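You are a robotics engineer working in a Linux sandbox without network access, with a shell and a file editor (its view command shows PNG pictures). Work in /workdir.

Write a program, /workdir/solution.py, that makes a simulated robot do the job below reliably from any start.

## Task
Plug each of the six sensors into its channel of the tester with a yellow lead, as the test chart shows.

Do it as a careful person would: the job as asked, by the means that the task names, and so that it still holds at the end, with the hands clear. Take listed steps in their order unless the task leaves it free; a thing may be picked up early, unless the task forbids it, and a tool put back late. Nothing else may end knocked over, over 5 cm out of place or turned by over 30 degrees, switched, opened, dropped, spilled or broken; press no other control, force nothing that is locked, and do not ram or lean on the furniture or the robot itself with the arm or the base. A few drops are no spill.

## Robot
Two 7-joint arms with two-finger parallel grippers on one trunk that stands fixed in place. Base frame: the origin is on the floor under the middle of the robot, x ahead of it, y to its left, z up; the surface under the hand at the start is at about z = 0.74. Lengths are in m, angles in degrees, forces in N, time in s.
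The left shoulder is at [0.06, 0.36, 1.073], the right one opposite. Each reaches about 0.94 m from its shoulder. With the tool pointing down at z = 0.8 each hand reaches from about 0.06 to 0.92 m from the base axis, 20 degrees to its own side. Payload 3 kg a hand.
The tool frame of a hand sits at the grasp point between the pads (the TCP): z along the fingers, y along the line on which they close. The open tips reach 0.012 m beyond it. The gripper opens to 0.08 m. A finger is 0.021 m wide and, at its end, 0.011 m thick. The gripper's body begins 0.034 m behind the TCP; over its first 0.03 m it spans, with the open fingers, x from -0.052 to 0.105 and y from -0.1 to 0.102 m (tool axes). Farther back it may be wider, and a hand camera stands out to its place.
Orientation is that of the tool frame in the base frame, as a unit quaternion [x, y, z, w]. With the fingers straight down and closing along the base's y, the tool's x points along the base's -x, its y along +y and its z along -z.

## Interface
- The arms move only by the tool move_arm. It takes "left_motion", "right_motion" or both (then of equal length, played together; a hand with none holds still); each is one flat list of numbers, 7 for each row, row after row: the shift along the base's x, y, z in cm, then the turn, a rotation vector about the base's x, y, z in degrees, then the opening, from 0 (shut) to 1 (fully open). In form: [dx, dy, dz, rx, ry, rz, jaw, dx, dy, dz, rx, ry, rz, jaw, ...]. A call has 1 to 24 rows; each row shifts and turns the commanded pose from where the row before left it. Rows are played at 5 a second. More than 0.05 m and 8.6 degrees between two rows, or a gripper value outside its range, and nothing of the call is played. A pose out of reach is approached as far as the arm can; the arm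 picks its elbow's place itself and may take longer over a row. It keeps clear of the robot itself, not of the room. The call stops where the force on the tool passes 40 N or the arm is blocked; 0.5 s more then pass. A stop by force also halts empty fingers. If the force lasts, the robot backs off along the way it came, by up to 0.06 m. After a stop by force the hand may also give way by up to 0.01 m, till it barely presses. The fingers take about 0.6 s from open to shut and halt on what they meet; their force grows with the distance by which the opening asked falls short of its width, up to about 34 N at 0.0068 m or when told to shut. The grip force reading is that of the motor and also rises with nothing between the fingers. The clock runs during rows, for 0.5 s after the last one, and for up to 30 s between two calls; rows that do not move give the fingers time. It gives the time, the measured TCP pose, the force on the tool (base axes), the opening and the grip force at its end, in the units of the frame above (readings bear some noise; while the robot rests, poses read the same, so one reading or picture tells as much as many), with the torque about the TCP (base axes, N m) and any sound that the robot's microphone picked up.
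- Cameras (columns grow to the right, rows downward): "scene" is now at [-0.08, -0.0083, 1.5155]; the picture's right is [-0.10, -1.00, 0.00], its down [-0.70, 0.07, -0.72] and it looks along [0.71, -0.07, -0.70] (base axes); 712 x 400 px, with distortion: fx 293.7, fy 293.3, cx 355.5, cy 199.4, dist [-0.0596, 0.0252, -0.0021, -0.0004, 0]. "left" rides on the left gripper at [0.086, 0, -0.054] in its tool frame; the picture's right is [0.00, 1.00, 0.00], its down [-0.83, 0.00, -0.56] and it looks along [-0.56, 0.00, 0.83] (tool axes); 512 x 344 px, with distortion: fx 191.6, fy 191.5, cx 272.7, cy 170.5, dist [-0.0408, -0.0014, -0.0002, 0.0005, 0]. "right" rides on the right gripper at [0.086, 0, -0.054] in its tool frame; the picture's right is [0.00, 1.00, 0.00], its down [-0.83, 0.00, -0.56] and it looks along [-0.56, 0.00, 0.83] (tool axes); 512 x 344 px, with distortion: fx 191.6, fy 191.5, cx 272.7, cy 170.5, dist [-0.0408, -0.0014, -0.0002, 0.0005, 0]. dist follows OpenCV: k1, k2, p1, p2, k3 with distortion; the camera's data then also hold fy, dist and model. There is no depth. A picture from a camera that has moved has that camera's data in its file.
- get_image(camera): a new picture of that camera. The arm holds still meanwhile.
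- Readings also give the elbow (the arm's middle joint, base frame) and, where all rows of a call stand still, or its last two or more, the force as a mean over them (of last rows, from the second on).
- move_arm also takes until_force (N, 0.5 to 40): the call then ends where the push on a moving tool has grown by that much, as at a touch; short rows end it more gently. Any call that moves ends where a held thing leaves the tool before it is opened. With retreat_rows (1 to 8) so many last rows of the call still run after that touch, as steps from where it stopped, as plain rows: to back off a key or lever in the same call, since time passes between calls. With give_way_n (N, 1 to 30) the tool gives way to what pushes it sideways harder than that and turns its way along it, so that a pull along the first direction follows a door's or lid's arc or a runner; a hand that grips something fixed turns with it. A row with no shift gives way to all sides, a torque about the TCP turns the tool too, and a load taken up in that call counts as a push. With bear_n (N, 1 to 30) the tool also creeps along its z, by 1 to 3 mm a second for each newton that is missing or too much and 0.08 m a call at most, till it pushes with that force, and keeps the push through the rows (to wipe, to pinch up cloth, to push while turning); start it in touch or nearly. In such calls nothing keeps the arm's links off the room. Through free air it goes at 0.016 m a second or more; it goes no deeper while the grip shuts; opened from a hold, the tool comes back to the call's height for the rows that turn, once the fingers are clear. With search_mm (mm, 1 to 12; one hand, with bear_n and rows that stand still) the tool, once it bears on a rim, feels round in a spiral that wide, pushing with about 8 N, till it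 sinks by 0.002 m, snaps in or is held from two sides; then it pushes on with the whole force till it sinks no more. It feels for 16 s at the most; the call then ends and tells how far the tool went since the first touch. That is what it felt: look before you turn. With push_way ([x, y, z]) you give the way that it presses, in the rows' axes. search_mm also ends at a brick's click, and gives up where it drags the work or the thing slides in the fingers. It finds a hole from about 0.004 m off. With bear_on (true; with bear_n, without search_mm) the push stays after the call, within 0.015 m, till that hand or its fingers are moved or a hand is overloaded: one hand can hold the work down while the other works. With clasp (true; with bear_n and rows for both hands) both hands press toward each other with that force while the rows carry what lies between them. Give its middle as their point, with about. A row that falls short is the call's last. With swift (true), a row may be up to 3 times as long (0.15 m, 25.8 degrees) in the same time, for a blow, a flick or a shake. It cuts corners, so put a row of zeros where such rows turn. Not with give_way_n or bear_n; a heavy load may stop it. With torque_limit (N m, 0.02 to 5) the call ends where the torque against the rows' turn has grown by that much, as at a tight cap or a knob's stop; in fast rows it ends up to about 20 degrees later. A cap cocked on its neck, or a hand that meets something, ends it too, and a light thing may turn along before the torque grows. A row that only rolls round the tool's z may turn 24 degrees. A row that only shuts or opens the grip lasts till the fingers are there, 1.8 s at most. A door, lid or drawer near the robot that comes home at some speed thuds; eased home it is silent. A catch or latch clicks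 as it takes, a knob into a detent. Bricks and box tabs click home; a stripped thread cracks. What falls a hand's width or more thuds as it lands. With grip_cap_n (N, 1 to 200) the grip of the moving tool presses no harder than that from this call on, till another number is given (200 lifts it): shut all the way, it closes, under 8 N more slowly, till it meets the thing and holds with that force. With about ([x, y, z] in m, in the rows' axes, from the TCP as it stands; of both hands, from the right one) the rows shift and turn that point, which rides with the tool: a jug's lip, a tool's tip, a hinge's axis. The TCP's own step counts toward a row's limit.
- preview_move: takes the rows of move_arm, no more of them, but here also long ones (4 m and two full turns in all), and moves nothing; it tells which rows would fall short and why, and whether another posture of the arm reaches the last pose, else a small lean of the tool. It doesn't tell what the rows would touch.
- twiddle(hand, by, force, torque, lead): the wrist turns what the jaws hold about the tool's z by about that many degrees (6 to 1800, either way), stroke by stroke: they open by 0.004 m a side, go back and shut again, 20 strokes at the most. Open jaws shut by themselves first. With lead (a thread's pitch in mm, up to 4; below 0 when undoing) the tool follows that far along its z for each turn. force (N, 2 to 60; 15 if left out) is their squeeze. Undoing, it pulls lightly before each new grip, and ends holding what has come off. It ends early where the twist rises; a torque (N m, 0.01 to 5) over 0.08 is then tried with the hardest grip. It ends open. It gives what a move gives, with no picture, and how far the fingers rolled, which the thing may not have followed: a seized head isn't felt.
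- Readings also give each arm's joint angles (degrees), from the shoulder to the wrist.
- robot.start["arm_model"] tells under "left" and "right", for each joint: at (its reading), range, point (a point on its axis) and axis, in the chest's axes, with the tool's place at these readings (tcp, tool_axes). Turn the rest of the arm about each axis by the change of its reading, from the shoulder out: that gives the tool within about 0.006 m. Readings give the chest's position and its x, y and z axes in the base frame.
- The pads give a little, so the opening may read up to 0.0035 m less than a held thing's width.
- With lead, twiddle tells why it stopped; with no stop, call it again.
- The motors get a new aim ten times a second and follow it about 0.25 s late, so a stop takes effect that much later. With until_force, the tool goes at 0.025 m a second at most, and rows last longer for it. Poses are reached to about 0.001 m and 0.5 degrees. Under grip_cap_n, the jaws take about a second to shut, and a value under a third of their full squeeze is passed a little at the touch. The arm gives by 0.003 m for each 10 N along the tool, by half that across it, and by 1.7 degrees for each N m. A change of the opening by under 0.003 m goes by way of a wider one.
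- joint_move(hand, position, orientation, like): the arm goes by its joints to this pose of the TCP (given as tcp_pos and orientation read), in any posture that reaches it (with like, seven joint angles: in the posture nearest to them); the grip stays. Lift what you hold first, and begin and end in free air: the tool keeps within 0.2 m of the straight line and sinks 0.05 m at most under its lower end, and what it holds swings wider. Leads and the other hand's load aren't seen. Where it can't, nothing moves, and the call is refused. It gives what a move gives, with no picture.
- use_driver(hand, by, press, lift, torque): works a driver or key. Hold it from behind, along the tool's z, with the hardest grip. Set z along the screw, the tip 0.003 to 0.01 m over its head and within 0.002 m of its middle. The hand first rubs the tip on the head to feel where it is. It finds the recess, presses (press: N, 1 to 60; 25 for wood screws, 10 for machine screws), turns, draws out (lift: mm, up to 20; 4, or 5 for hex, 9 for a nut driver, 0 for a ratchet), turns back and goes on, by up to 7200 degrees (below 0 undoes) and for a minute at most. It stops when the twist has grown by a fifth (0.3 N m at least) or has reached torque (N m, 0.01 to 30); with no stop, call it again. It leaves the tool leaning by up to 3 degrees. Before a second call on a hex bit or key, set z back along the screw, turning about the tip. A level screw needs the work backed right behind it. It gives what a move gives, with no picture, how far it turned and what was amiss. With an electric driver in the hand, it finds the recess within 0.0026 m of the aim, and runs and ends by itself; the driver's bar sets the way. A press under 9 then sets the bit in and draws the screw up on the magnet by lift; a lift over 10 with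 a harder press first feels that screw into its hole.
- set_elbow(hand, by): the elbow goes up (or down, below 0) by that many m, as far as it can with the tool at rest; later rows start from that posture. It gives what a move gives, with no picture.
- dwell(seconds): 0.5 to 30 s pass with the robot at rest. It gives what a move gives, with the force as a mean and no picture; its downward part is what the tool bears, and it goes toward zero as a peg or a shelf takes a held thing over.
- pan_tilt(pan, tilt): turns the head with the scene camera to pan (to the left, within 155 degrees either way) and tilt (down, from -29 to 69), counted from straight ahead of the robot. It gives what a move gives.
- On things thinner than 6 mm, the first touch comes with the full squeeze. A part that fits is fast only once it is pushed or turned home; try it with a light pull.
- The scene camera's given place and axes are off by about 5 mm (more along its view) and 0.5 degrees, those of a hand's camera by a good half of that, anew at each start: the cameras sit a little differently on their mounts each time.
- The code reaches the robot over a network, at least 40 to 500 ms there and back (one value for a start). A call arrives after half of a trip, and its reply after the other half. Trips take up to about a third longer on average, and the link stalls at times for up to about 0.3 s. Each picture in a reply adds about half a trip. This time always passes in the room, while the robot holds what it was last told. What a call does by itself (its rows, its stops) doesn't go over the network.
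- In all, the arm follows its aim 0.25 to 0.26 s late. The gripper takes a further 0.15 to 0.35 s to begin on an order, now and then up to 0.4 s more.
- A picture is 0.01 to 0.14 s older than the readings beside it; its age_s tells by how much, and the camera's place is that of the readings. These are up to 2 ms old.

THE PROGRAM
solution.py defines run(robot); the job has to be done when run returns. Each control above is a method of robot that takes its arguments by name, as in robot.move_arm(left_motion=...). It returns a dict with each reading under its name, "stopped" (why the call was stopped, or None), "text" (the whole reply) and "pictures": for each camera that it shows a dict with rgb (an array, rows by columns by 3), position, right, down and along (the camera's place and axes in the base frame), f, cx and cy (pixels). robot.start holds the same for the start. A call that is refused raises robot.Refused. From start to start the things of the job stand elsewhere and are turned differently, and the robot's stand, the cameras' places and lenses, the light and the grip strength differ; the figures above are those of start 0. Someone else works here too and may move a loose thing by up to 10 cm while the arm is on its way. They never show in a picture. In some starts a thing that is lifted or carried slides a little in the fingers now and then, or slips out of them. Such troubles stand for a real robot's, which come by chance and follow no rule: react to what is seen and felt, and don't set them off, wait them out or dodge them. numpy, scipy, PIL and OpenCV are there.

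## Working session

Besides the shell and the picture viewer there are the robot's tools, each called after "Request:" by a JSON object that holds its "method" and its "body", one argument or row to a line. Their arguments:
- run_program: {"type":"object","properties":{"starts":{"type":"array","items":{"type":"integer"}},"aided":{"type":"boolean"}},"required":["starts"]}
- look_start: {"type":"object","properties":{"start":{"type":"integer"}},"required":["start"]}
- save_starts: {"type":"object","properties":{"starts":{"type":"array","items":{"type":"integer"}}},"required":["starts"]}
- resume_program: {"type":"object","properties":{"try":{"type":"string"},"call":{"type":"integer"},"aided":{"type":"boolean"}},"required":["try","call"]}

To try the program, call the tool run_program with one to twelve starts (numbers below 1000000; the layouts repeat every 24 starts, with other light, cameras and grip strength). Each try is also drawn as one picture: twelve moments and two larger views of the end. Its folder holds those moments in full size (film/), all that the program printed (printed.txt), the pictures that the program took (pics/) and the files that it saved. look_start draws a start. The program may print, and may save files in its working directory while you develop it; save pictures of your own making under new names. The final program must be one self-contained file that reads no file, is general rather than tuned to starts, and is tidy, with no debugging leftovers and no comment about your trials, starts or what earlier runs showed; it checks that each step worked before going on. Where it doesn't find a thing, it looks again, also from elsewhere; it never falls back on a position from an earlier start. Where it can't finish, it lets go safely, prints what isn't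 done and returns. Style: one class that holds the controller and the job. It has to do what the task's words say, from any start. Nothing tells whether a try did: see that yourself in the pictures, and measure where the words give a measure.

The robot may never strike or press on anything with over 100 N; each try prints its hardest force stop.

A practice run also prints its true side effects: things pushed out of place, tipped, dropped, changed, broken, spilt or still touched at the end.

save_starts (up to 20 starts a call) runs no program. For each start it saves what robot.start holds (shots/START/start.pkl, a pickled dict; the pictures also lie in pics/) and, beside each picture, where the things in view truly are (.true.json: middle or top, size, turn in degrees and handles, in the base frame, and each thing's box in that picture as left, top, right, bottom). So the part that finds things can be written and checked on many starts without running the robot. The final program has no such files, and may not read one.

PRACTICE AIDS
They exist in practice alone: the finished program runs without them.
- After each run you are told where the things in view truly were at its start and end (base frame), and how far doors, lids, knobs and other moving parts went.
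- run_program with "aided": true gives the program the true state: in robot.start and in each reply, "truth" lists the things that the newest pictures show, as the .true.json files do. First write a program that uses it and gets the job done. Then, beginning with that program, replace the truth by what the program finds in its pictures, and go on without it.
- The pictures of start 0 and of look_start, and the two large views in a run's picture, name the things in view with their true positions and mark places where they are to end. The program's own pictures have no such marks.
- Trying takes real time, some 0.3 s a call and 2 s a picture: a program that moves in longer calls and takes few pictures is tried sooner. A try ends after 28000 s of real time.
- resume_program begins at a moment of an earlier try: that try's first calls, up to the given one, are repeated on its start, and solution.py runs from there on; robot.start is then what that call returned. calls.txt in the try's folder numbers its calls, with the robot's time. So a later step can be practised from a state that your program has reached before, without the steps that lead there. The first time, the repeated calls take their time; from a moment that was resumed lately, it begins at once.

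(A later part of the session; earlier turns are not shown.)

View /workdir/v/m0.png

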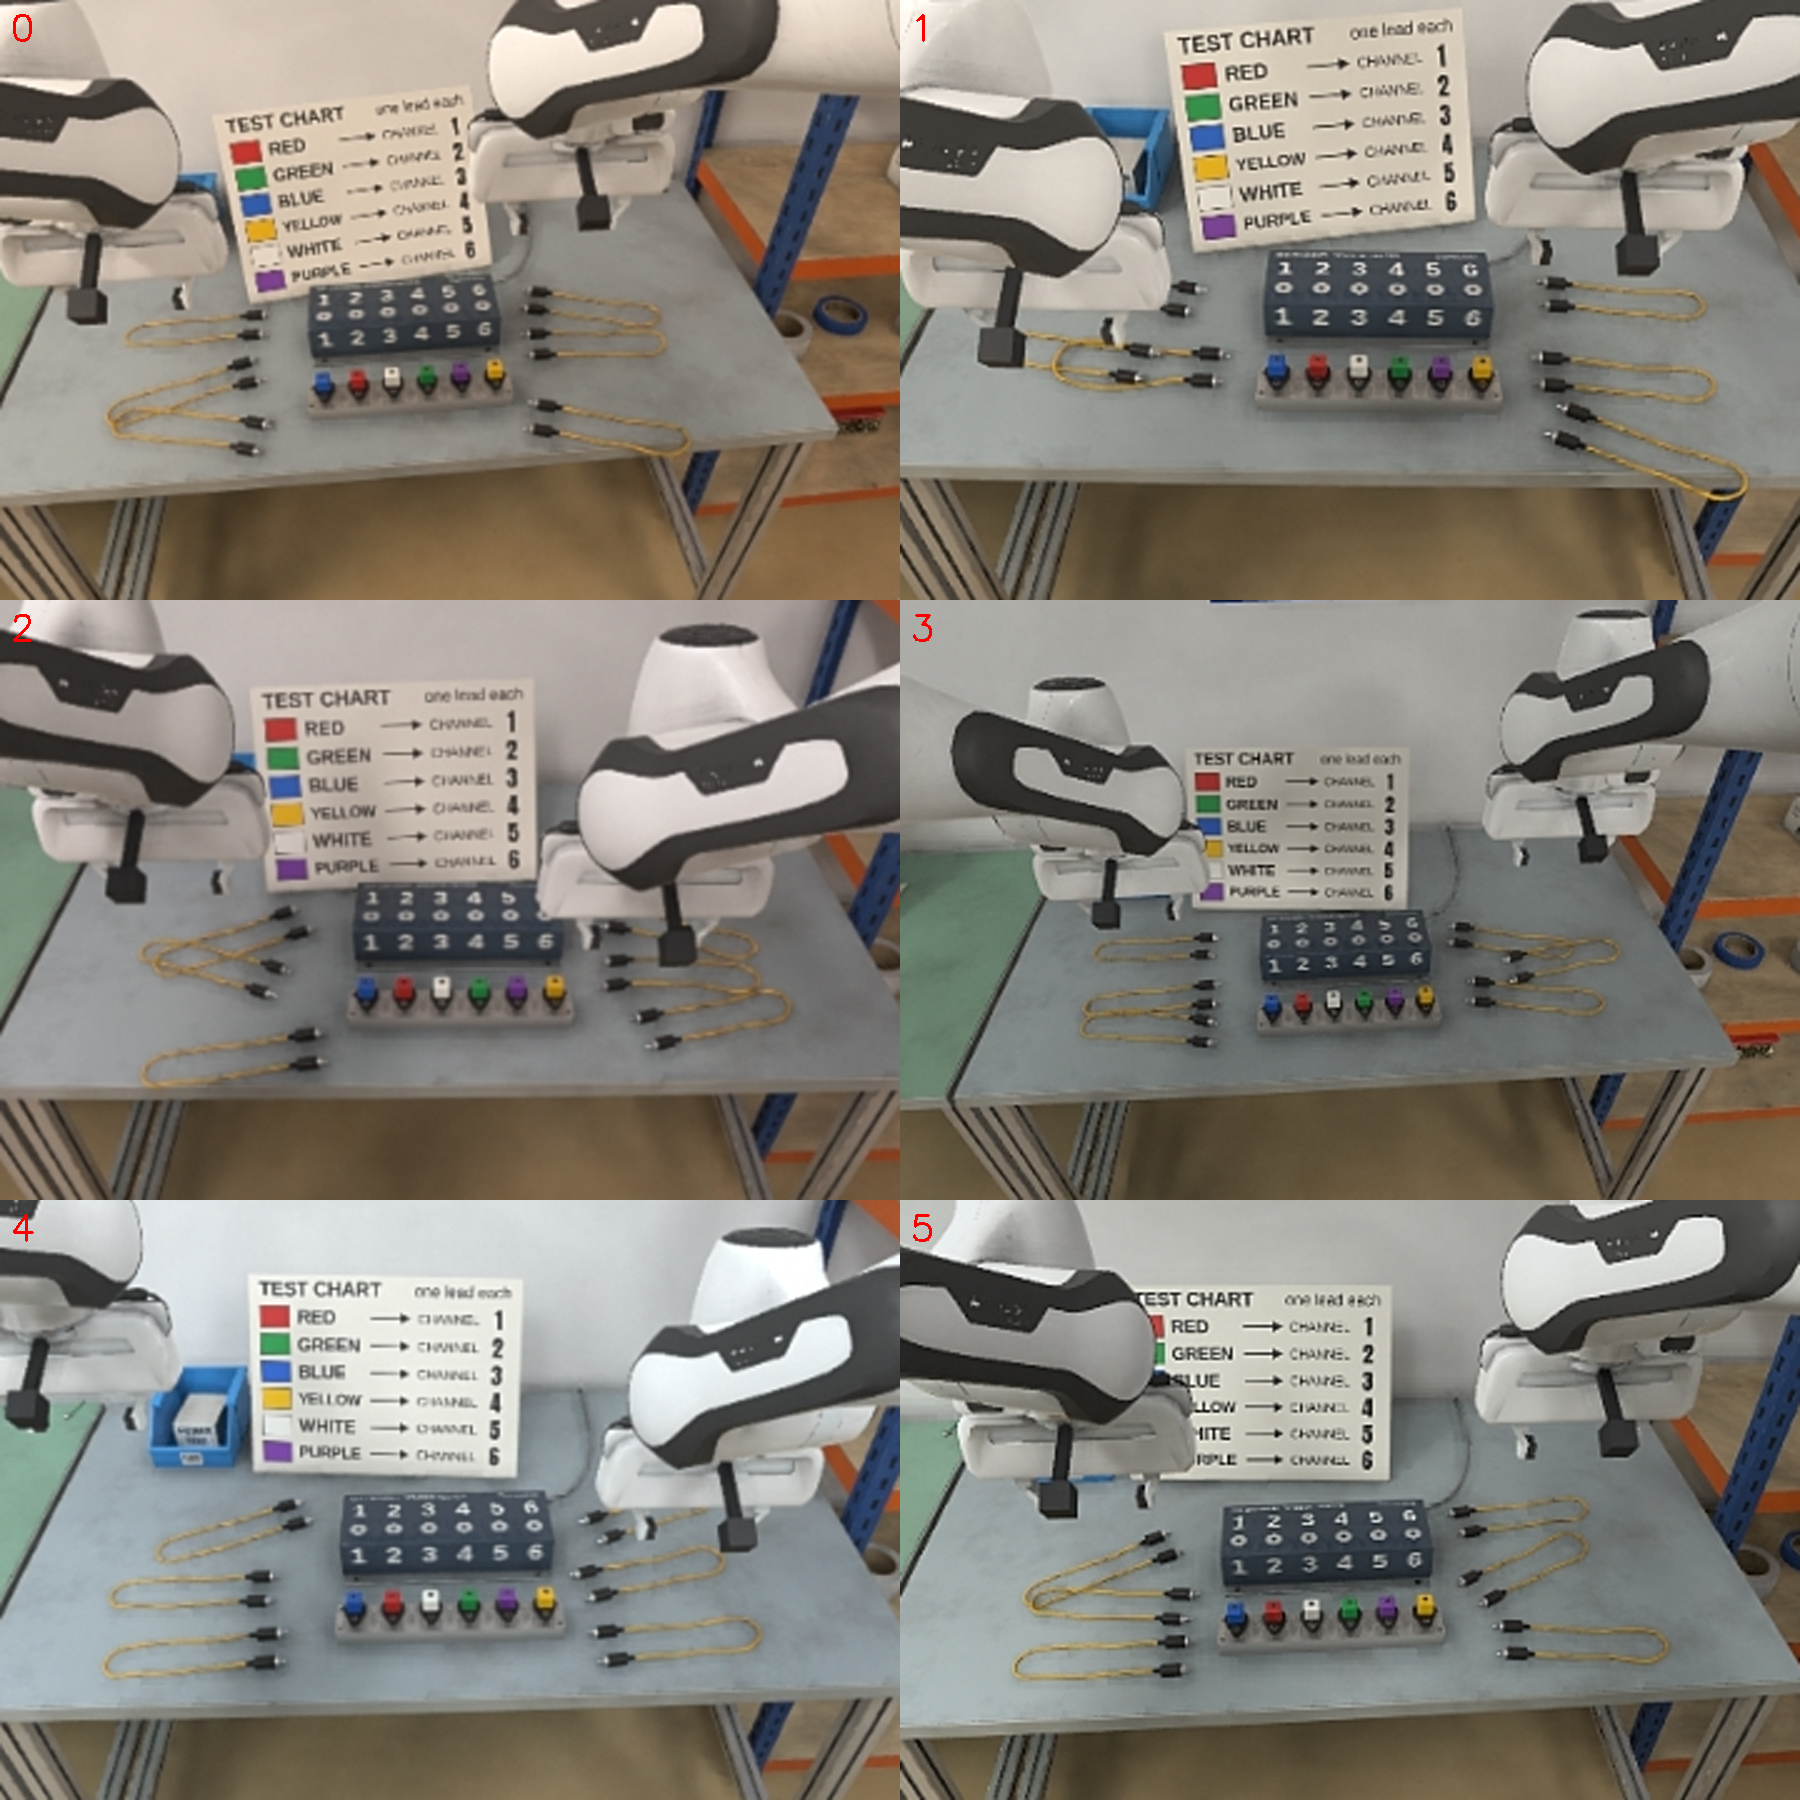

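View /workdir/v/m1.png

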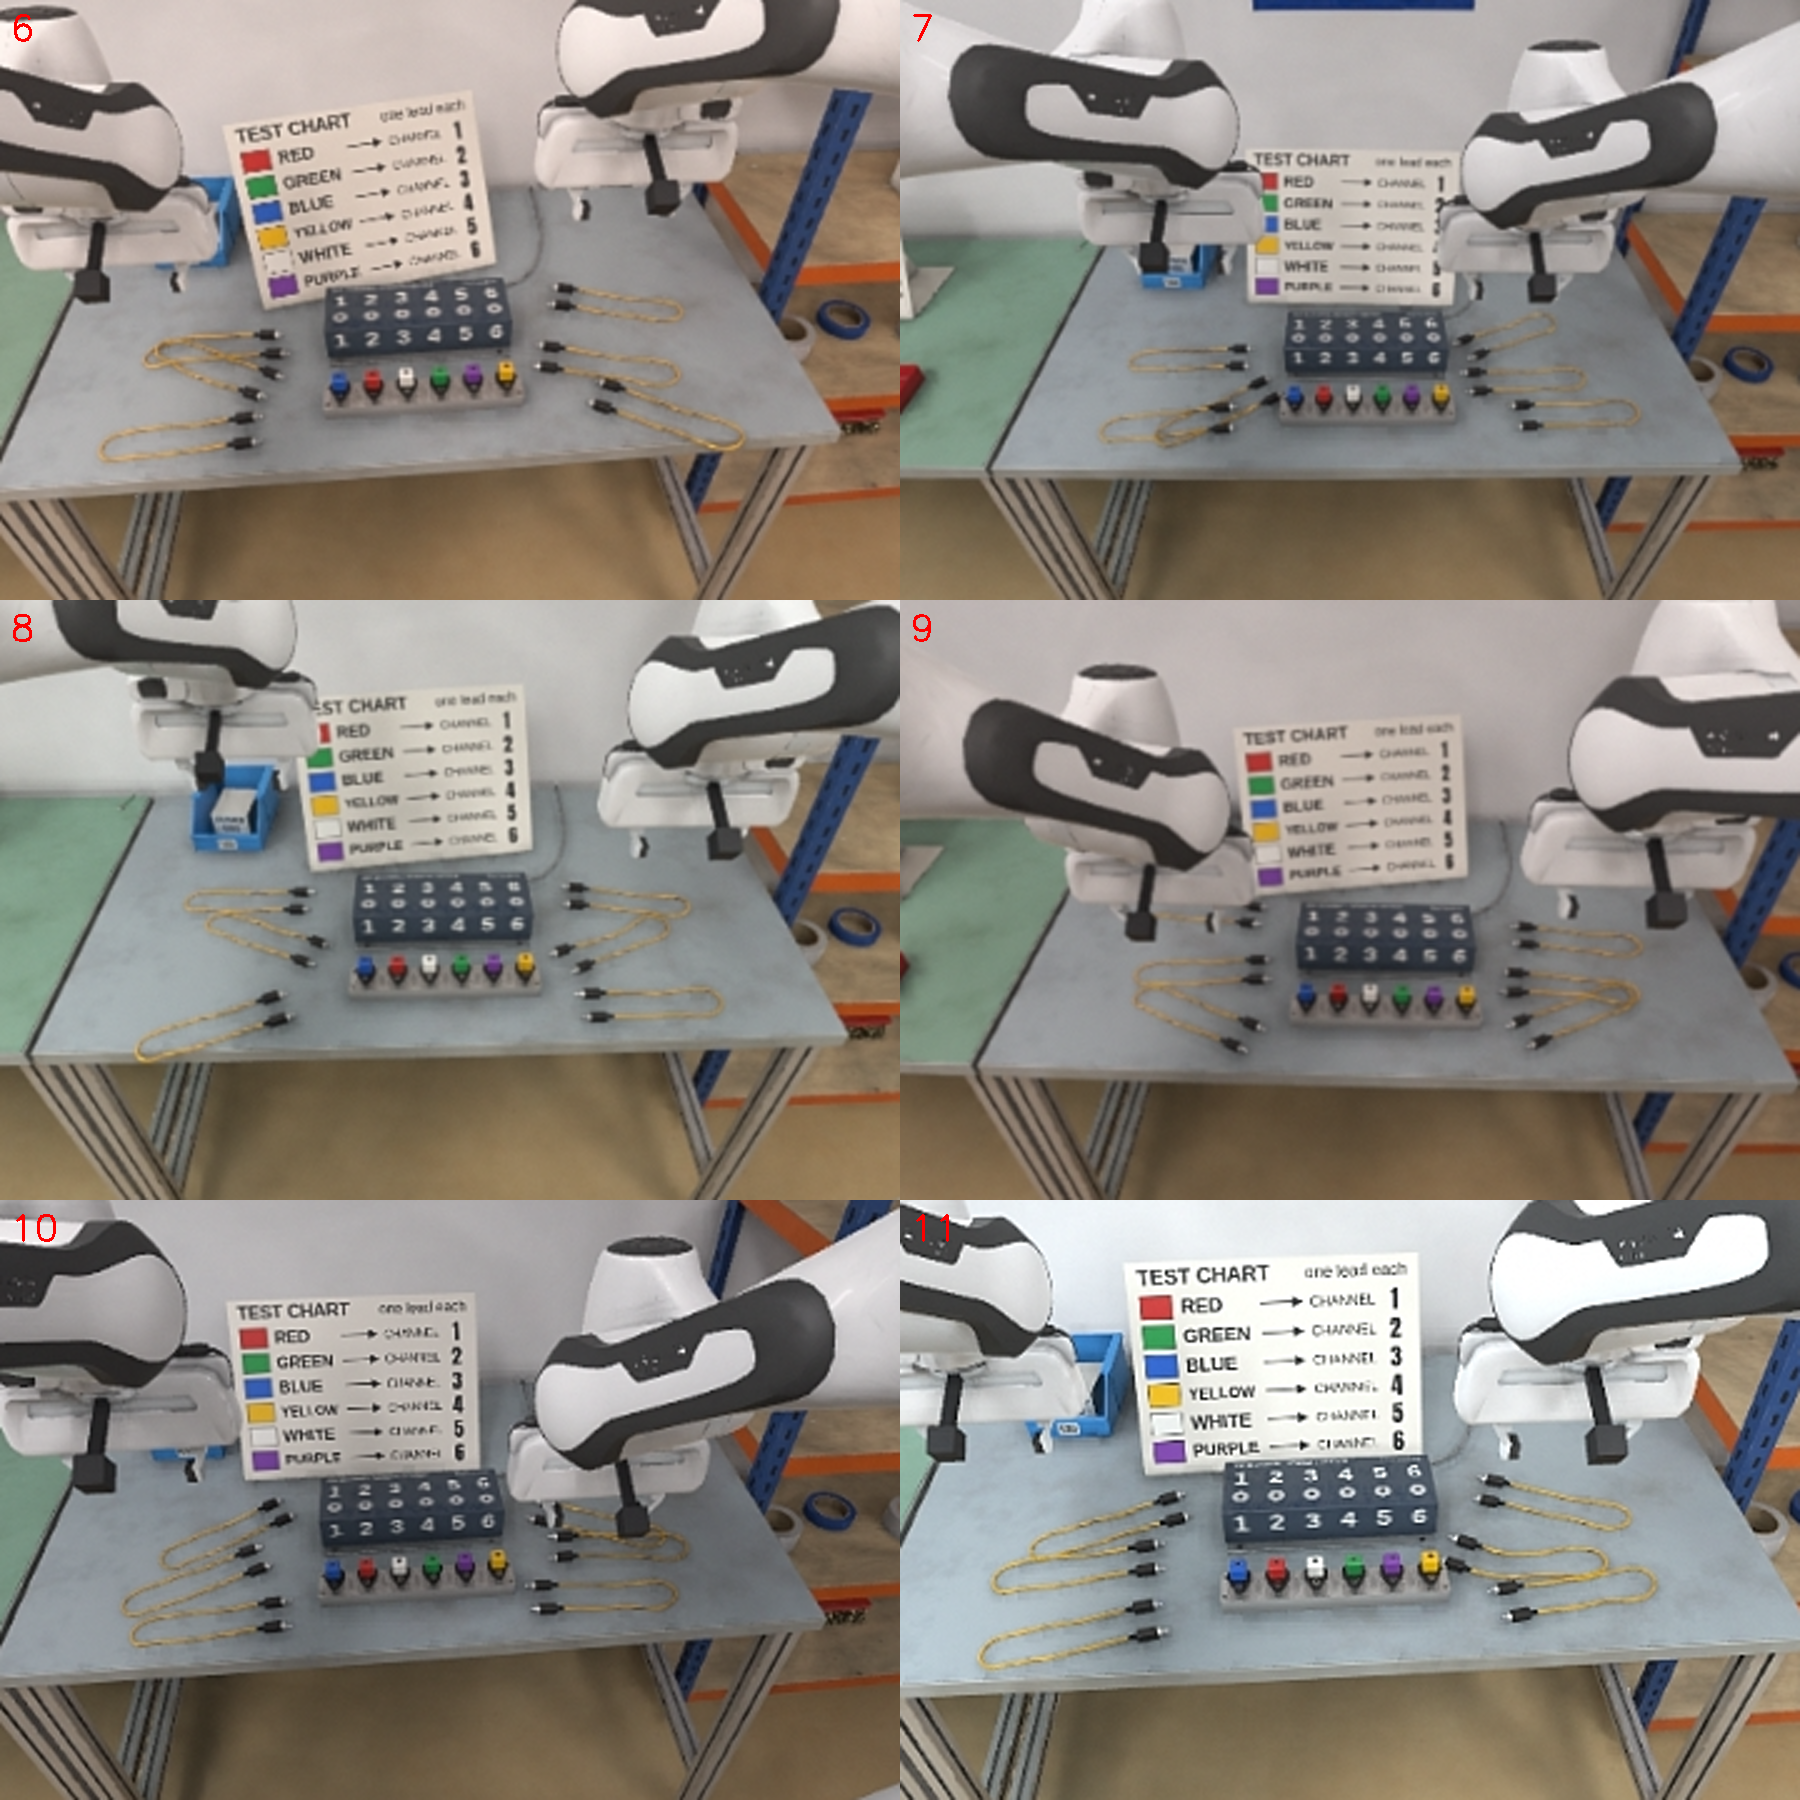

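```bash
cd /workdir; python3 -c "
import cv2, numpy as np
ims=[]
for s in range(12,24):
    im=cv2.imread(f'shots/{s}/pics/000_scene.png')
    im=cv2.resize(im[70:260,206:506],None,fx=2,fy=2,interpolation=cv2.INTER_CUBIC)
    cv2.putText(im,str(s),(10,40),0,1.2,(0,0,255),2)
    ims.append(im)
cv2.imwrite(f'v/m2.png',np.vstack([np.hstack(ims[i:i+3]) for i in (0,3,6,9)]))
import json,pickle
for s in range(24):
    t=json.load(open(f'shots/{s}/pics/000_scene.true.json'))['things']
    d=pickle.load(open(f'shots/{s}/start.pkl','rb'))
    P=np.array([x['centre'] for x in t if x['name']=='test plug'])
    p=d['pictures']
    print(s,len(P),set(x['name'] for x in t),'x',P[:,0].min(),P[:,0].max(),'z',P[:,2].min(),P[:,2].max(),'yL',P[P[:,1]>0,1].min(),P[:,1].max(),'yR',P[P[:,1]<0,1].max(),P[:,1].min(),p['left']['f'],p['right']['f'],p['scene']['f'],p['left']['rgb'].shape)
"
```

```text
0 10 {'test plug', 'test lead'} x 0.569 0.861 z 0.747 0.747 yL 0.188 0.218 yR -0.205 -0.235 191.6 191.6 293.7 (344, 512, 3)
1 10 {'test plug', 'test lead'} x 0.578 0.845 z 0.747 0.747 yL 0.181 0.278 yR -0.244 -0.265 191.6 191.6 351.6 (344, 512, 3)
2 10 {'test plug', 'test lead'} x 0.564 0.855 z 0.747 0.747 yL 0.159 0.238 yR -0.241 -0.287 191.6 191.6 322.9 (344, 512, 3)
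3 10 {'test plug', 'test lead'} x 0.616 0.874 z 0.747 0.747 yL 0.203 0.223 yR -0.249 -0.331 191.6 191.6 260.7 (344, 512, 3)
4 10 {'test plug', 'test lead'} x 0.583 0.907 z 0.747 0.747 yL 0.188 0.225 yR -0.222 -0.235 191.6 191.6 326.7 (344, 512, 3)
5 10 {'test plug', 'test lead'} x 0.599 0.86 z 0.747 0.747 yL 0.17 0.221 yR -0.227 -0.267 191.6 191.6 324.0 (344, 512, 3)
6 10 {'test plug', 'test lead'} x 0.585 0.812 z 0.747 0.747 yL 0.198 0.229 yR -0.224 -0.311 191.6 191.6 285.7 (344, 512, 3)
7 10 {'test plug', 'test lead'} x 0.614 0.815 z 0.747 0.747 yL 0.132 0.215 yR -0.223 -0.296 191.6 191.6 252.2 (344, 512, 3)
8 10 {'test plug', 'test lead'} x 0.576 0.883 z 0.747 0.747 yL 0.174 0.234 yR -0.221 -0.253 191.6 191.6 274.2 (344, 512, 3)
9 10 {'test plug', 'test lead'} x 0.58 0.915 z 0.747 0.747 yL 0.172 0.212 yR -0.235 -0.259 191.6 191.6 273.5 (344, 512, 3)
10 10 {'test plug', 'test lead'} x 0.587 0.865 z 0.747 0.747 yL 0.178 0.232 yR -0.216 -0.272 191.6 191.6 280.4 (344, 512, 3)
11 10 {'test plug', 'test lead'} x 0.591 0.85 z 0.747 0.747 yL 0.186 0.222 yR -0.19 -0.258 191.6 191.6 329.0 (344, 512, 3)
12 10 {'test plug', 'test lead'} x 0.573 0.85 z 0.747 0.747 yL 0.163 0.224 yR -0.248 -0.267 191.6 191.6 273.6 (344, 512, 3)
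13 10 {'test plug', 'test lead'} x 0.589 0.843 z 0.747 0.747 yL 0.175 0.224 yR -0.225 -0.261 191.6 191.6 257.1 (344, 512, 3)
14 10 {'test plug', 'test lead'} x 0.572 0.923 z 0.747 0.747 yL 0.195 0.219 yR -0.22 -0.292 191.6 191.6 301.4 (344, 512, 3)
15 10 {'test plug', 'test lead'} x 0.6 0.841 z 0.747 0.747 yL 0.18 0.234 yR -0.236 -0.279 191.6 191.6 265.7 (344, 512, 3)
16 10 {'test plug', 'test lead'} x 0.612 0.848 z 0.747 0.747 yL 0.178 0.225 yR -0.231 -0.238 191.6 191.6 279.6 (344, 512, 3)
17 10 {'test plug', 'test lead'} x 0.605 0.861 z 0.747 0.747 yL 0.2 0.242 yR -0.266 -0.279 191.6 191.6 259.7 (344, 512, 3)
18 10 {'test plug', 'test lead'} x 0.58 0.821 z 0.747 0.747 yL 0.151 0.23 yR -0.234 -0.262 191.6 191.6 289.7 (344, 512, 3)
19 10 {'test plug', 'test lead'} x 0.587 0.862 z 0.747 0.747 yL 0.204 0.219 yR -0.23 -0.245 191.6 191.6 260.5 (344, 512, 3)
20 10 {'test plug', 'test lead'} x 0.567 0.886 z 0.747 0.747 yL 0.154 0.215 yR -0.233 -0.282 191.6 191.6 332.3 (344, 512, 3)
21 10 {'test plug', 'test lead'} x 0.584 0.915 z 0.747 0.747 yL 0.164 0.206 yR -0.201 -0.25 191.6 191.6 287.3 (344, 512, 3)
22 10 {'test plug', 'test lead'} x 0.58 0.834 z 0.747 0.747 yL 0.163 0.23 yR -0.23 -0.288 191.6 191.6 319.2 (344, 512, 3)
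23 10 {'test plug', 'test lead'} x 0.606 0.842 z 0.747 0.747 yL 0.193 0.265 yR -0.268 -0.299 191.6 191.6 284.3 (344, 512, 3)
```

View /workdir/v/m2.png

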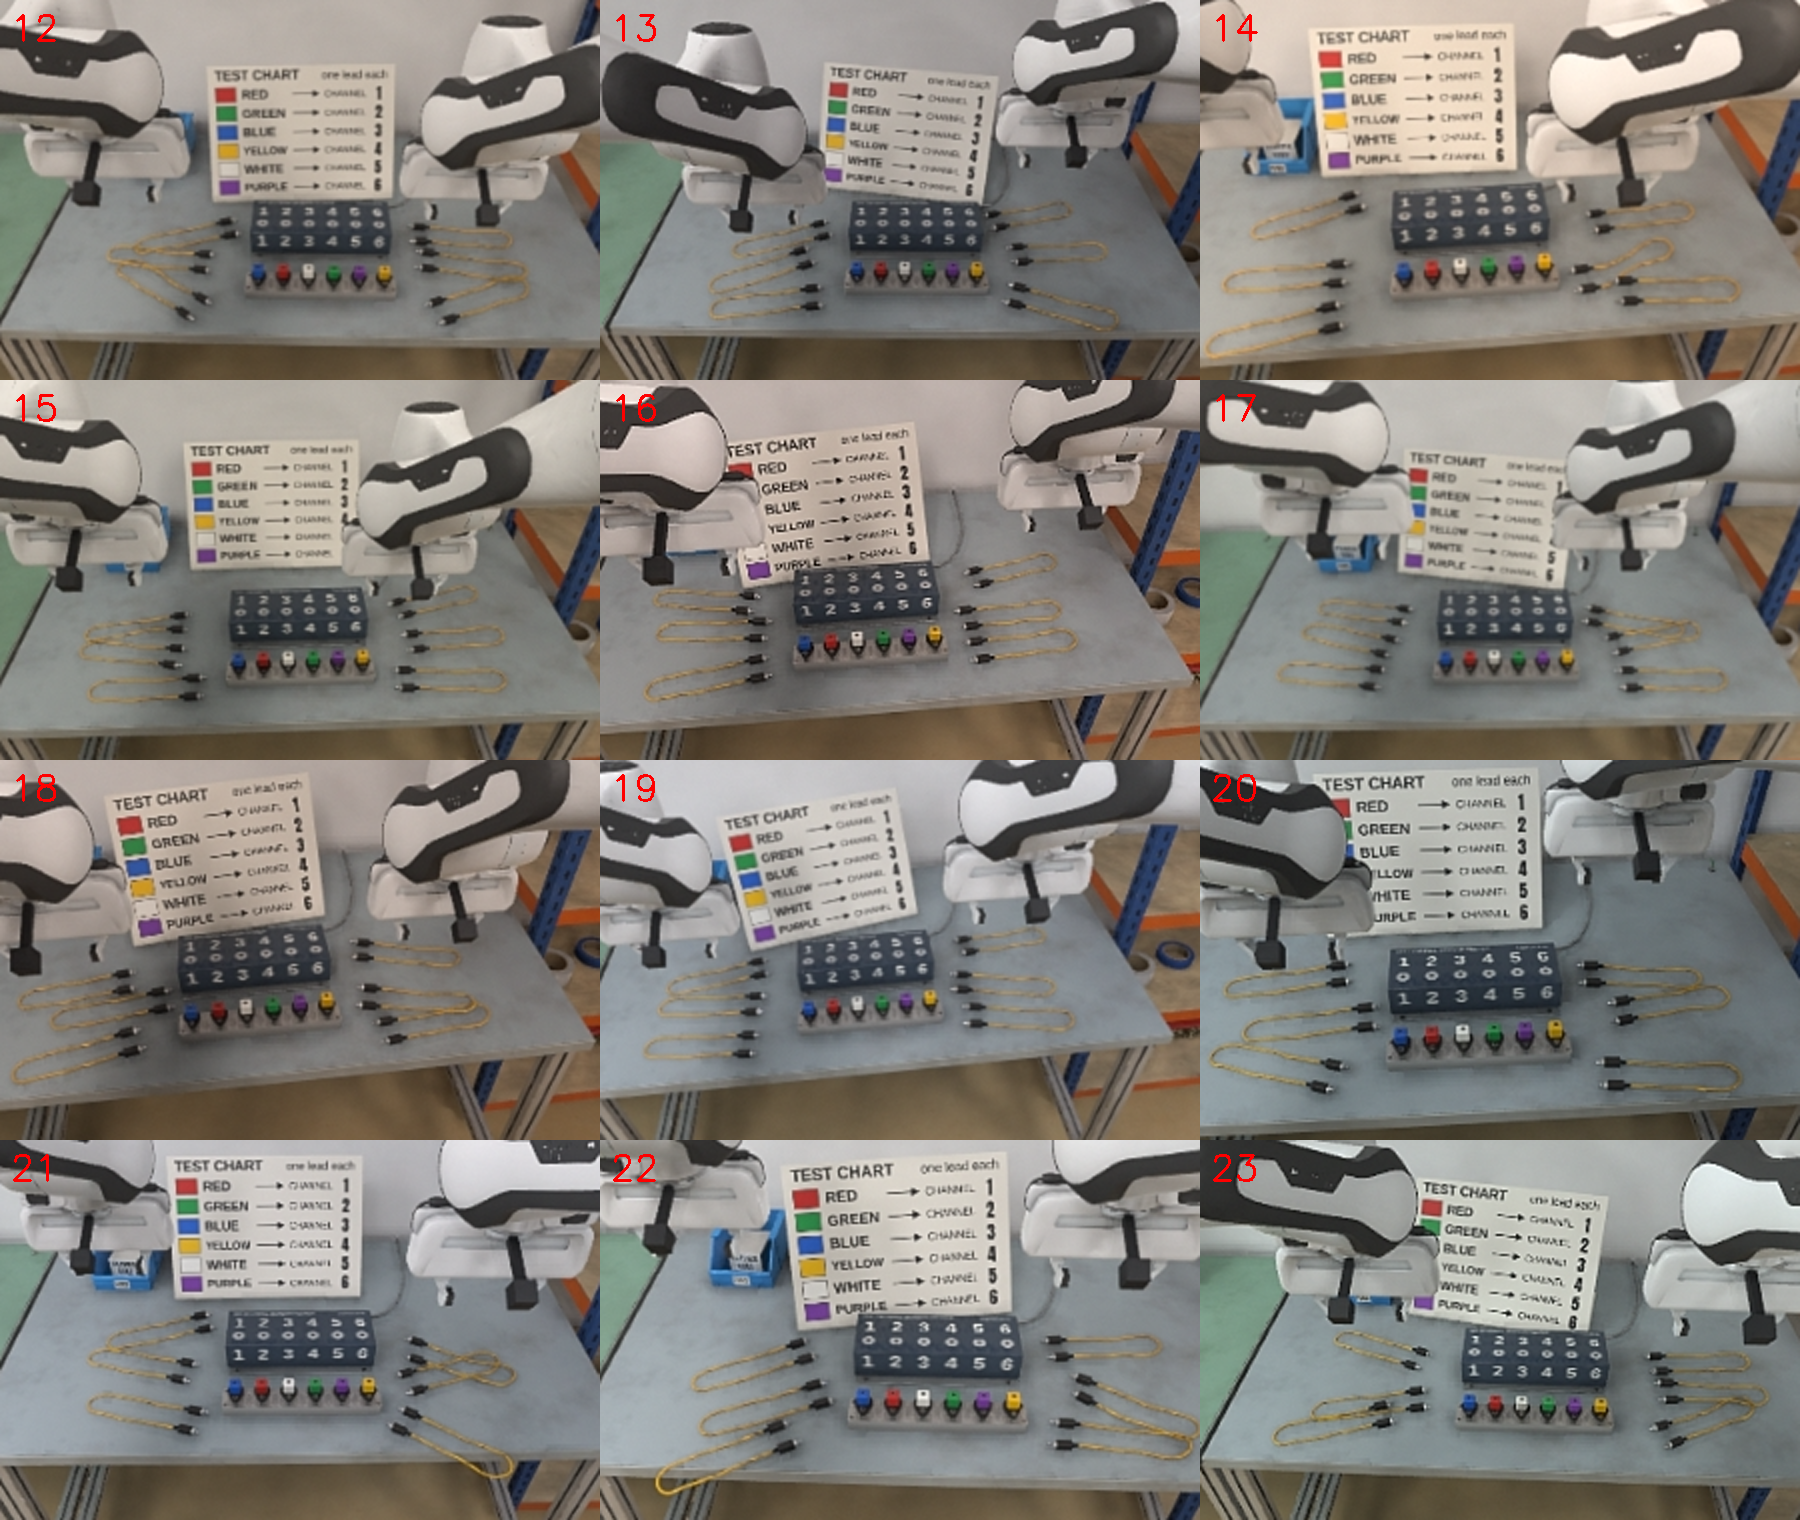

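```bash
mkdir -p /workdir/dev; cd /workdir; cat > dev/base.py <<'EOF'
import numpy as np, cv2, time, pickle
from scipy.spatial.transform import Rotation as Rot
np.set_printoptions(precision=4, suppress=True, linewidth=160)
def unit(v):
    v=np.asarray(v,float); return v/np.linalg.norm(v)
def frame(z,x):
    z=unit(z); x=np.asarray(x,float); x=unit(x-z*(x@z)); return np.column_stack([x,np.cross(z,x),z])
DOWN=frame([0,0,-1],[-1,0,0])
def rz(a): return Rot.from_euler('z',a,degrees=True).as_matrix()
def ry(a): return Rot.from_euler('y',a,degrees=True).as_matrix()
def rx(a): return Rot.from_euler('x',a,degrees=True).as_matrix()
class B:
    def __init__(s,robot):
        s.r=robot; s.last=robot.start; s.jaw={h:min(1,robot.start[h+'_gripper_width']/0.08) for h in('left','right')}; s.log=[]
    def pose(s,h):
        return np.array(s.last[h+'_tcp_pos']),Rot.from_quat(s.last[h+'_orientation']).as_matrix()
    def rows(s,h,p,R=None,jaw=None,step=0.04,turn=7.5):
        p0,R0=s.pose(h)
        if R is None: R=R0
        if jaw is not None: s.jaw[h]=jaw
        d=np.asarray(p)-p0; w=Rot.from_matrix(R@R0.T).as_rotvec(degrees=True)
        n=int(max(1,np.ceil(np.linalg.norm(d)/step),np.ceil(np.linalg.norm(w)/turn)))
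        return [[*(d*100/n),*(w/n),s.jaw[h]]]*n
    def play(s,h,rows,**k):
        for i in range(0,len(rows),24):
            t=time.time()
            s.last=s.r.move_arm(**{h+'_motion':[float(x) for r in rows[i:i+24] for x in r]},**k)
            if s.last['stopped']: print('STOP',s.last['stopped']); break
        return s.last
    def go(s,h,p,R=None,jaw=None,step=0.04,turn=7.5,**k):
        s.play(h,s.rows(h,p,R,jaw,step,turn),**k)
        q,Q=s.pose(h)
        print(h,'t',s.last['time'],'at',q,'err',(q-p)*1000,'rot',None if R is None else Rot.from_matrix(Q@R.T).as_rotvec(degrees=True),'F',s.last[h+'_force'],'w',s.last[h+'_gripper_width'],s.last[h+'_finger_force'],'J',s.last[h+'_joint angles'])
        return s.last
    def grip(s,h,jaw,**k):
        s.jaw[h]=jaw; s.play(h,[[0]*6+[jaw]]*2,**k)
        print('grip',s.last[h+'_gripper_width'],s.last[h+'_finger_force'],s.last[h+'_force'])
    def pic(s,c,name):
        r=s.r.get_image(camera=c); p=r['pictures'][c]
        pickle.dump((p,{k:v for k,v in s.last.items() if k!='pictures'}),open(name+'.pkl','wb'))
        return p
EOF
cat > dev/e1.py <<'EOF'
def run(robot):
    b=B(robot)
    print(robot.start.keys())
    t=time.time()
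    r=b.go('left',[0.5,0.42,1.06],DOWN)
    print(time.time()-t,r.keys(),r['text'],list(r.get('pictures',{})))
    t=time.time(); r=robot.get_image(camera='scene'); print(time.time()-t,r.keys(),r['text'])
    h='right'
    b.go(h,[0.66,-0.25,0.9],DOWN); b.pic(h,'a0')
    b.go(h,[0.615,-0.22,0.79],DOWN@ry(0)); b.pic(h,'a1')
    b.go(h,[0.68,-0.22,0.80],DOWN@ry(15)); b.pic(h,'a2')
    b.go(h,[0.68,-0.05,0.92],DOWN); b.pic(h,'a3')
    b.go(h,[0.72,-0.05,0.88],DOWN@ry(20)); b.pic(h,'a4')
    b.go(h,[0.80,-0.05,0.88],DOWN@ry(20)); b.pic(h,'a5')
    b.go(h,[0.62,-0.05,0.92],DOWN)
    b.go(h,[0.62,-0.05,0.84],DOWN@ry(-20)); b.pic(h,'a6')
    b.pic('scene','a7')
    b.pic('left','a8')
EOF
cat dev/base.py dev/e1.py > solution.py; python3 -c "
exec(open('dev/base.py').read())
print(DOWN@ry(20))"
```

```text
[[-0.9397  0.     -0.342 ]
 [ 0.      1.      0.    ]
 [ 0.342   0.     -0.9397]]
```

Request:
{"method": "run_program", "body": {
  "starts": [0]
}}

```text
start 0: the program ran to its end; ended at 20 s after 19 calls; force stops 2, the hardest at 40 N; side effects: none; picture: runs/004_start0/film.png
truly, at the start (base frame, m): test lead middle [0.631, 0.305, 0.745]; test plug middle [0.576, 0.197, 0.747], turned -12.0 degrees; test plug middle [0.623, 0.188, 0.747], turned 3.0 degrees; test lead middle [0.691, 0.323, 0.743]; test plug middle [0.705, 0.205, 0.747], turned 115.0 degrees; test plug middle [0.748, 0.218, 0.747], turned 81.0 degrees; test lead middle [0.838, 0.327, 0.743]; test plug middle [0.813, 0.21, 0.747], turned 96.0 degrees; test plug middle [0.861, 0.209, 0.747], turned 76.0 degrees; test lead middle [0.556, -0.323, 0.743]; test plug middle [0.569, -0.205, 0.747], turned -56.0 degrees; test plug middle [0.615, -0.22, 0.747], turned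 -95.0 degrees; test lead middle [0.739, -0.351, 0.743]; test plug middle [0.721, -0.233, 0.747], turned -87.0 degrees; test plug middle [0.769, -0.235, 0.747], turned -106.0 degrees; test lead middle [0.818, -0.364, 0.743]
truly, at the end (base frame, m): test lead middle [0.631, 0.305, 0.745]; test plug middle [0.576, 0.197, 0.747], turned -12.0 degrees; test plug middle [0.623, 0.188, 0.747], turned 3.0 degrees; test lead middle [0.691, 0.323, 0.743]; test plug middle [0.705, 0.205, 0.747], turned 115.0 degrees; test plug middle [0.748, 0.218, 0.747], turned 81.0 degrees; test lead middle [0.838, 0.327, 0.743]; test plug middle [0.813, 0.21, 0.747], turned 96.0 degrees; test plug middle [0.861, 0.209, 0.747], turned 76.0 degrees; test lead middle [0.556, -0.323, 0.743]; test plug middle [0.569, -0.205, 0.747], turned -56.0 degrees; test plug middle [0.615, -0.22, 0.747], turned -95.0 degrees; test lead middle [0.739, -0.351, 0.743]; test plug middle [0.721, -0.233, 0.747], turned -87.0 degrees; test plug middle [0.769, -0.235, 0.747], turned -106.0 degrees; test lead middle [0.818, -0.364, 0.743]
-0.001, 0.0]
left_force: [-1.8, 0.4, -0.2]
left_ft_torque: [0.04, 0.02, 0.0]
left_gripper_width: 0.0799
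left_finger_force: 0.1
left_joint angles: [-2.6, -17.0, -5.0, 138.7, -1.5, 58.2, -6.6]
left_elbow: [0.0488, 0.3687, 1.3978]
right_tcp_pos: [0.5681, -0.1992, 1.0849]
right_orientation: [0.0, 1.0, 0.0, 0.0]
right_force: [-0.3, 0.5, -0.3]
right_ft_torque: [0.0, 0.0, 0.01]
right_gripper_width: 0.0801
right_finger_force: 0.1
right_joint angles: [12.8, -3.1, 4.7, 120.1, 0.3, 63.0, 17.4]
right_elbow: [0.122, -0.3407, 1.3924]
left joints allow a turn about the tool's z of: [210.0, -130.0]
chest position: [-0.0001, -0.0003, 1.0728]
chest axes: [[1.0, 0.0, 0.0001], [0.0, 1.0, 0.0002], [-0.0001, -0.0002, 1.0]]
head pan, tilt: [-5.6, 44.3] []
1.36659836769104 dict_keys(['stopped', 'text', 'taken', 'pictures']) taken
right t 4.0 at [ 0.659  -0.2502  0.902 ] err [-1.  -0.2  2. ] rot [0.1146 0.     0.    ] F [1.0, 0.8, 0.9] w 0.0801 0.0 J [8.7, 22.8, 1.7, 114.0, -0.9, 43.3, 10.9]
right t 5.8 at [ 0.6157 -0.2205  0.7894] err [ 0.7 -0.5 -0.6] rot [0. 0. 0.] F [0.0, 0.5, -0.1] w 0.0801 0.1 J [12.2, 31.5, 1.8, 121.2, -2.2, 27.3, 15.6]
STOP stopped in row 2 (right hand): the force on the tool passed its limit at 40 N (the readings are from after the stop); the commanded pose is now the measured one
right t 7.1 at [ 0.6286 -0.2204  0.7901] err [-51.4  -0.4  -9.9] rot [  0.0749 -11.5632   0.5688] F [-4.0, -0.4, 2.1] w 0.08 0.0 J [11.0, 33.6, 2.6, 115.9, -1.4, 33.9, 13.7]
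STOP stopped in row 4 (right hand): the force on the tool passed its limit at 40 N (the readings are from after the stop); the commanded pose is now the measured one
right t 8.7 at [ 0.6309 -0.1795  0.812 ] err [ -49.1 -129.5 -108. ] rot [-2.2922  5.0429  1.3753] F [-0.8, 1.2, 1.3] w 0.0801 0.0 J [15.2, 33.2, 2.4, 111.6, -3.0, 40.8, 18.3]
right t 11.0 at [ 0.7217 -0.0502  0.8804] err [ 1.7 -0.2  0.4] rot [ 0.146   0.1487 -0.491 ] F [-0.7, 1.2, 0.2] w 0.0801 0.1 J [20.0, 64.2, 6.5, 43.1, 2.3, 91.2, 24.0]
right t 12.8 at [ 0.7294 -0.0514  0.88  ] err [-70.6  -1.4   0. ] rot [ 0.146   0.1487 -0.491 ] F [-0.2, -0.3, 0.0] w 0.0801 0.0 J [20.9, 75.3, 6.4, 22.7, 2.0, 100.4, 24.1]
right t 16.6 at [ 0.6204 -0.0491  0.9212] err [0.4 0.9 1.2] rot [ 0.     -0.2292  0.2292] F [-0.3, 0.6, -0.4] w 0.0801 0.1 J [46.9, 27.0, -19.5, 106.0, 11.5, 48.7, 21.6]
right t 18.6 at [ 0.6199 -0.051   0.8397] err [-0.1 -1.  -0.3] rot [ 0.0398  0.3028 -0.2258] F [0.0, -0.5, -0.1] w 0.0801 0.0 J [54.2, 33.4, -23.8, 119.4, 5.9, 13.3, 30.5]
```

```bash
cd /workdir; ls runs/004_start0 runs/004_start0/*/; cat runs/004_start0/calls.txt | cut -c1-200 | head -30; head -8 runs/004_start0/printed.txt | cut -c1-900
cat > dev/mont.py <<'EOF'
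import sys,cv2,numpy as np
def mont(ims,cols,out,scale=1.0):
    h=max(i.shape[0] for i in ims); w=max(i.shape[1] for i in ims)
    ims=[cv2.copyMakeBorder(i,0,h-i.shape[0],0,w-i.shape[1],0) for i in ims]
    while len(ims)%cols: ims.append(np.zeros_like(ims[0]))
    m=np.vstack([np.hstack(ims[i:i+cols]) for i in range(0,len(ims),cols)])
    cv2.imwrite(out,cv2.resize(m,None,fx=scale,fy=scale,interpolation=cv2.INTER_CUBIC if scale>1 else cv2.INTER_AREA))
if __name__=='__main__':
    ims=[]
    for f in sys.argv[4:]:
        im=cv2.imread(f); cv2.putText(im,f.split('/')[-1][:-4],(3,14),0,0.5,(0,0,255),1); ims.append(im)
    mont(ims,int(sys.argv[2]),sys.argv[1],float(sys.argv[3]))
EOF
python3 dev/mont.py v/a.png 2 1.7 $(ls runs/004_start0/pics/*right.png | tail -7 | sed -n '1,3p;5,7p')
```

```text
runs/004_start0:
a0.pkl
a1.pkl
a2.pkl
a3.pkl
a4.pkl
a5.pkl
a6.pkl
a7.pkl
a8.pkl
calls.txt
film
film.png
pics
printed.txt
solution.py

runs/004_start0/film/:
00_0s.png
01_2s.png
02_2s.png
03_7s.png
04_7s.png
05_13s.png
06_13s.png
07_19s.png
08_19s.png
09_19s.png
10_19s.png
11_20s.png

runs/004_start0/pics/:
000_left.json
000_left.png
000_right.json
000_right.png
000_scene.json
000_scene.png
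002_scene.json
002_scene.png
004_right.json
004_right.png
006_right.json
006_right.png
009_right.json
009_right.png
011_right.json
011_right.png
013_right.json
013_right.png
016_right.json
016_right.png
020_right.json
020_right.png
021_scene.json
021_scene.png
022_left.json
022_left.png
1 1.7 s move_arm
2 1.9 s get_image
3 4.0 s move_arm
4 4.2 s get_image
5 5.8 s move_arm
6 6.0 s get_image
7 7.1 s move_arm
8 7.3 s get_image
9 8.7 s move_arm
10 8.9 s get_image
11 11.0 s move_arm
12 11.2 s get_image
13 12.8 s move_arm
14 13.0 s get_image
15 16.6 s move_arm
16 18.6 s move_arm
17 18.9 s get_image
18 19.2 s get_image
19 19.5 s get_image
dict_keys(['stopped', 'text', 'time', 'left_tcp_pos', 'left_orientation', 'left_force', 'left_ft_torque', 'left_gripper_width', 'left_finger_force', 'left_joint angles', 'left_elbow', 'right_tcp_pos', 'right_orientation', 'right_force', 'right_ft_torque', 'right_gripper_width', 'right_finger_force', 'right_joint angles', 'right_elbow', 'chest position', 'chest axes', 'head pan, tilt', 'pictures', 'arm_model'])
left t 1.7 at [0.5002 0.4204 1.0601] err [0.2 0.4 0.1] rot [-0.1146  0.      0.    ] F [-1.8, 0.4, -0.2] w 0.0799 0.1 J [-2.6, -17.0, -5.0, 138.7, -1.5, 58.2, -6.6]
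1.0307397842407227 dict_keys(['stopped', 'text', 'time', 'left_tcp_pos', 'left_orientation', 'left_force', 'left_ft_torque', 'left_gripper_width', 'left_finger_force', 'left_joint angles', 'left_elbow', 'right_tcp_pos', 'right_orientation', 'right_force', 'right_ft_torque', 'right_gripper_width', 'right_finger_force', 'right_joint angles', 'right_elbow', "left joints allow a turn about the tool's z of", 'chest position', 'chest axes', 'head pan, tilt', 'pictures']) time: 1.7
left_tcp_pos: [0.5002, 0.4204, 1.0601]
left_orientation: [0.0, 1.0, -0.001, 0.0]
left_force: [-1.8, 0.4, -0.2]
left_ft_torque: [0.04, 0.02, 0.0]
left_gripper_width: 0.0799
```

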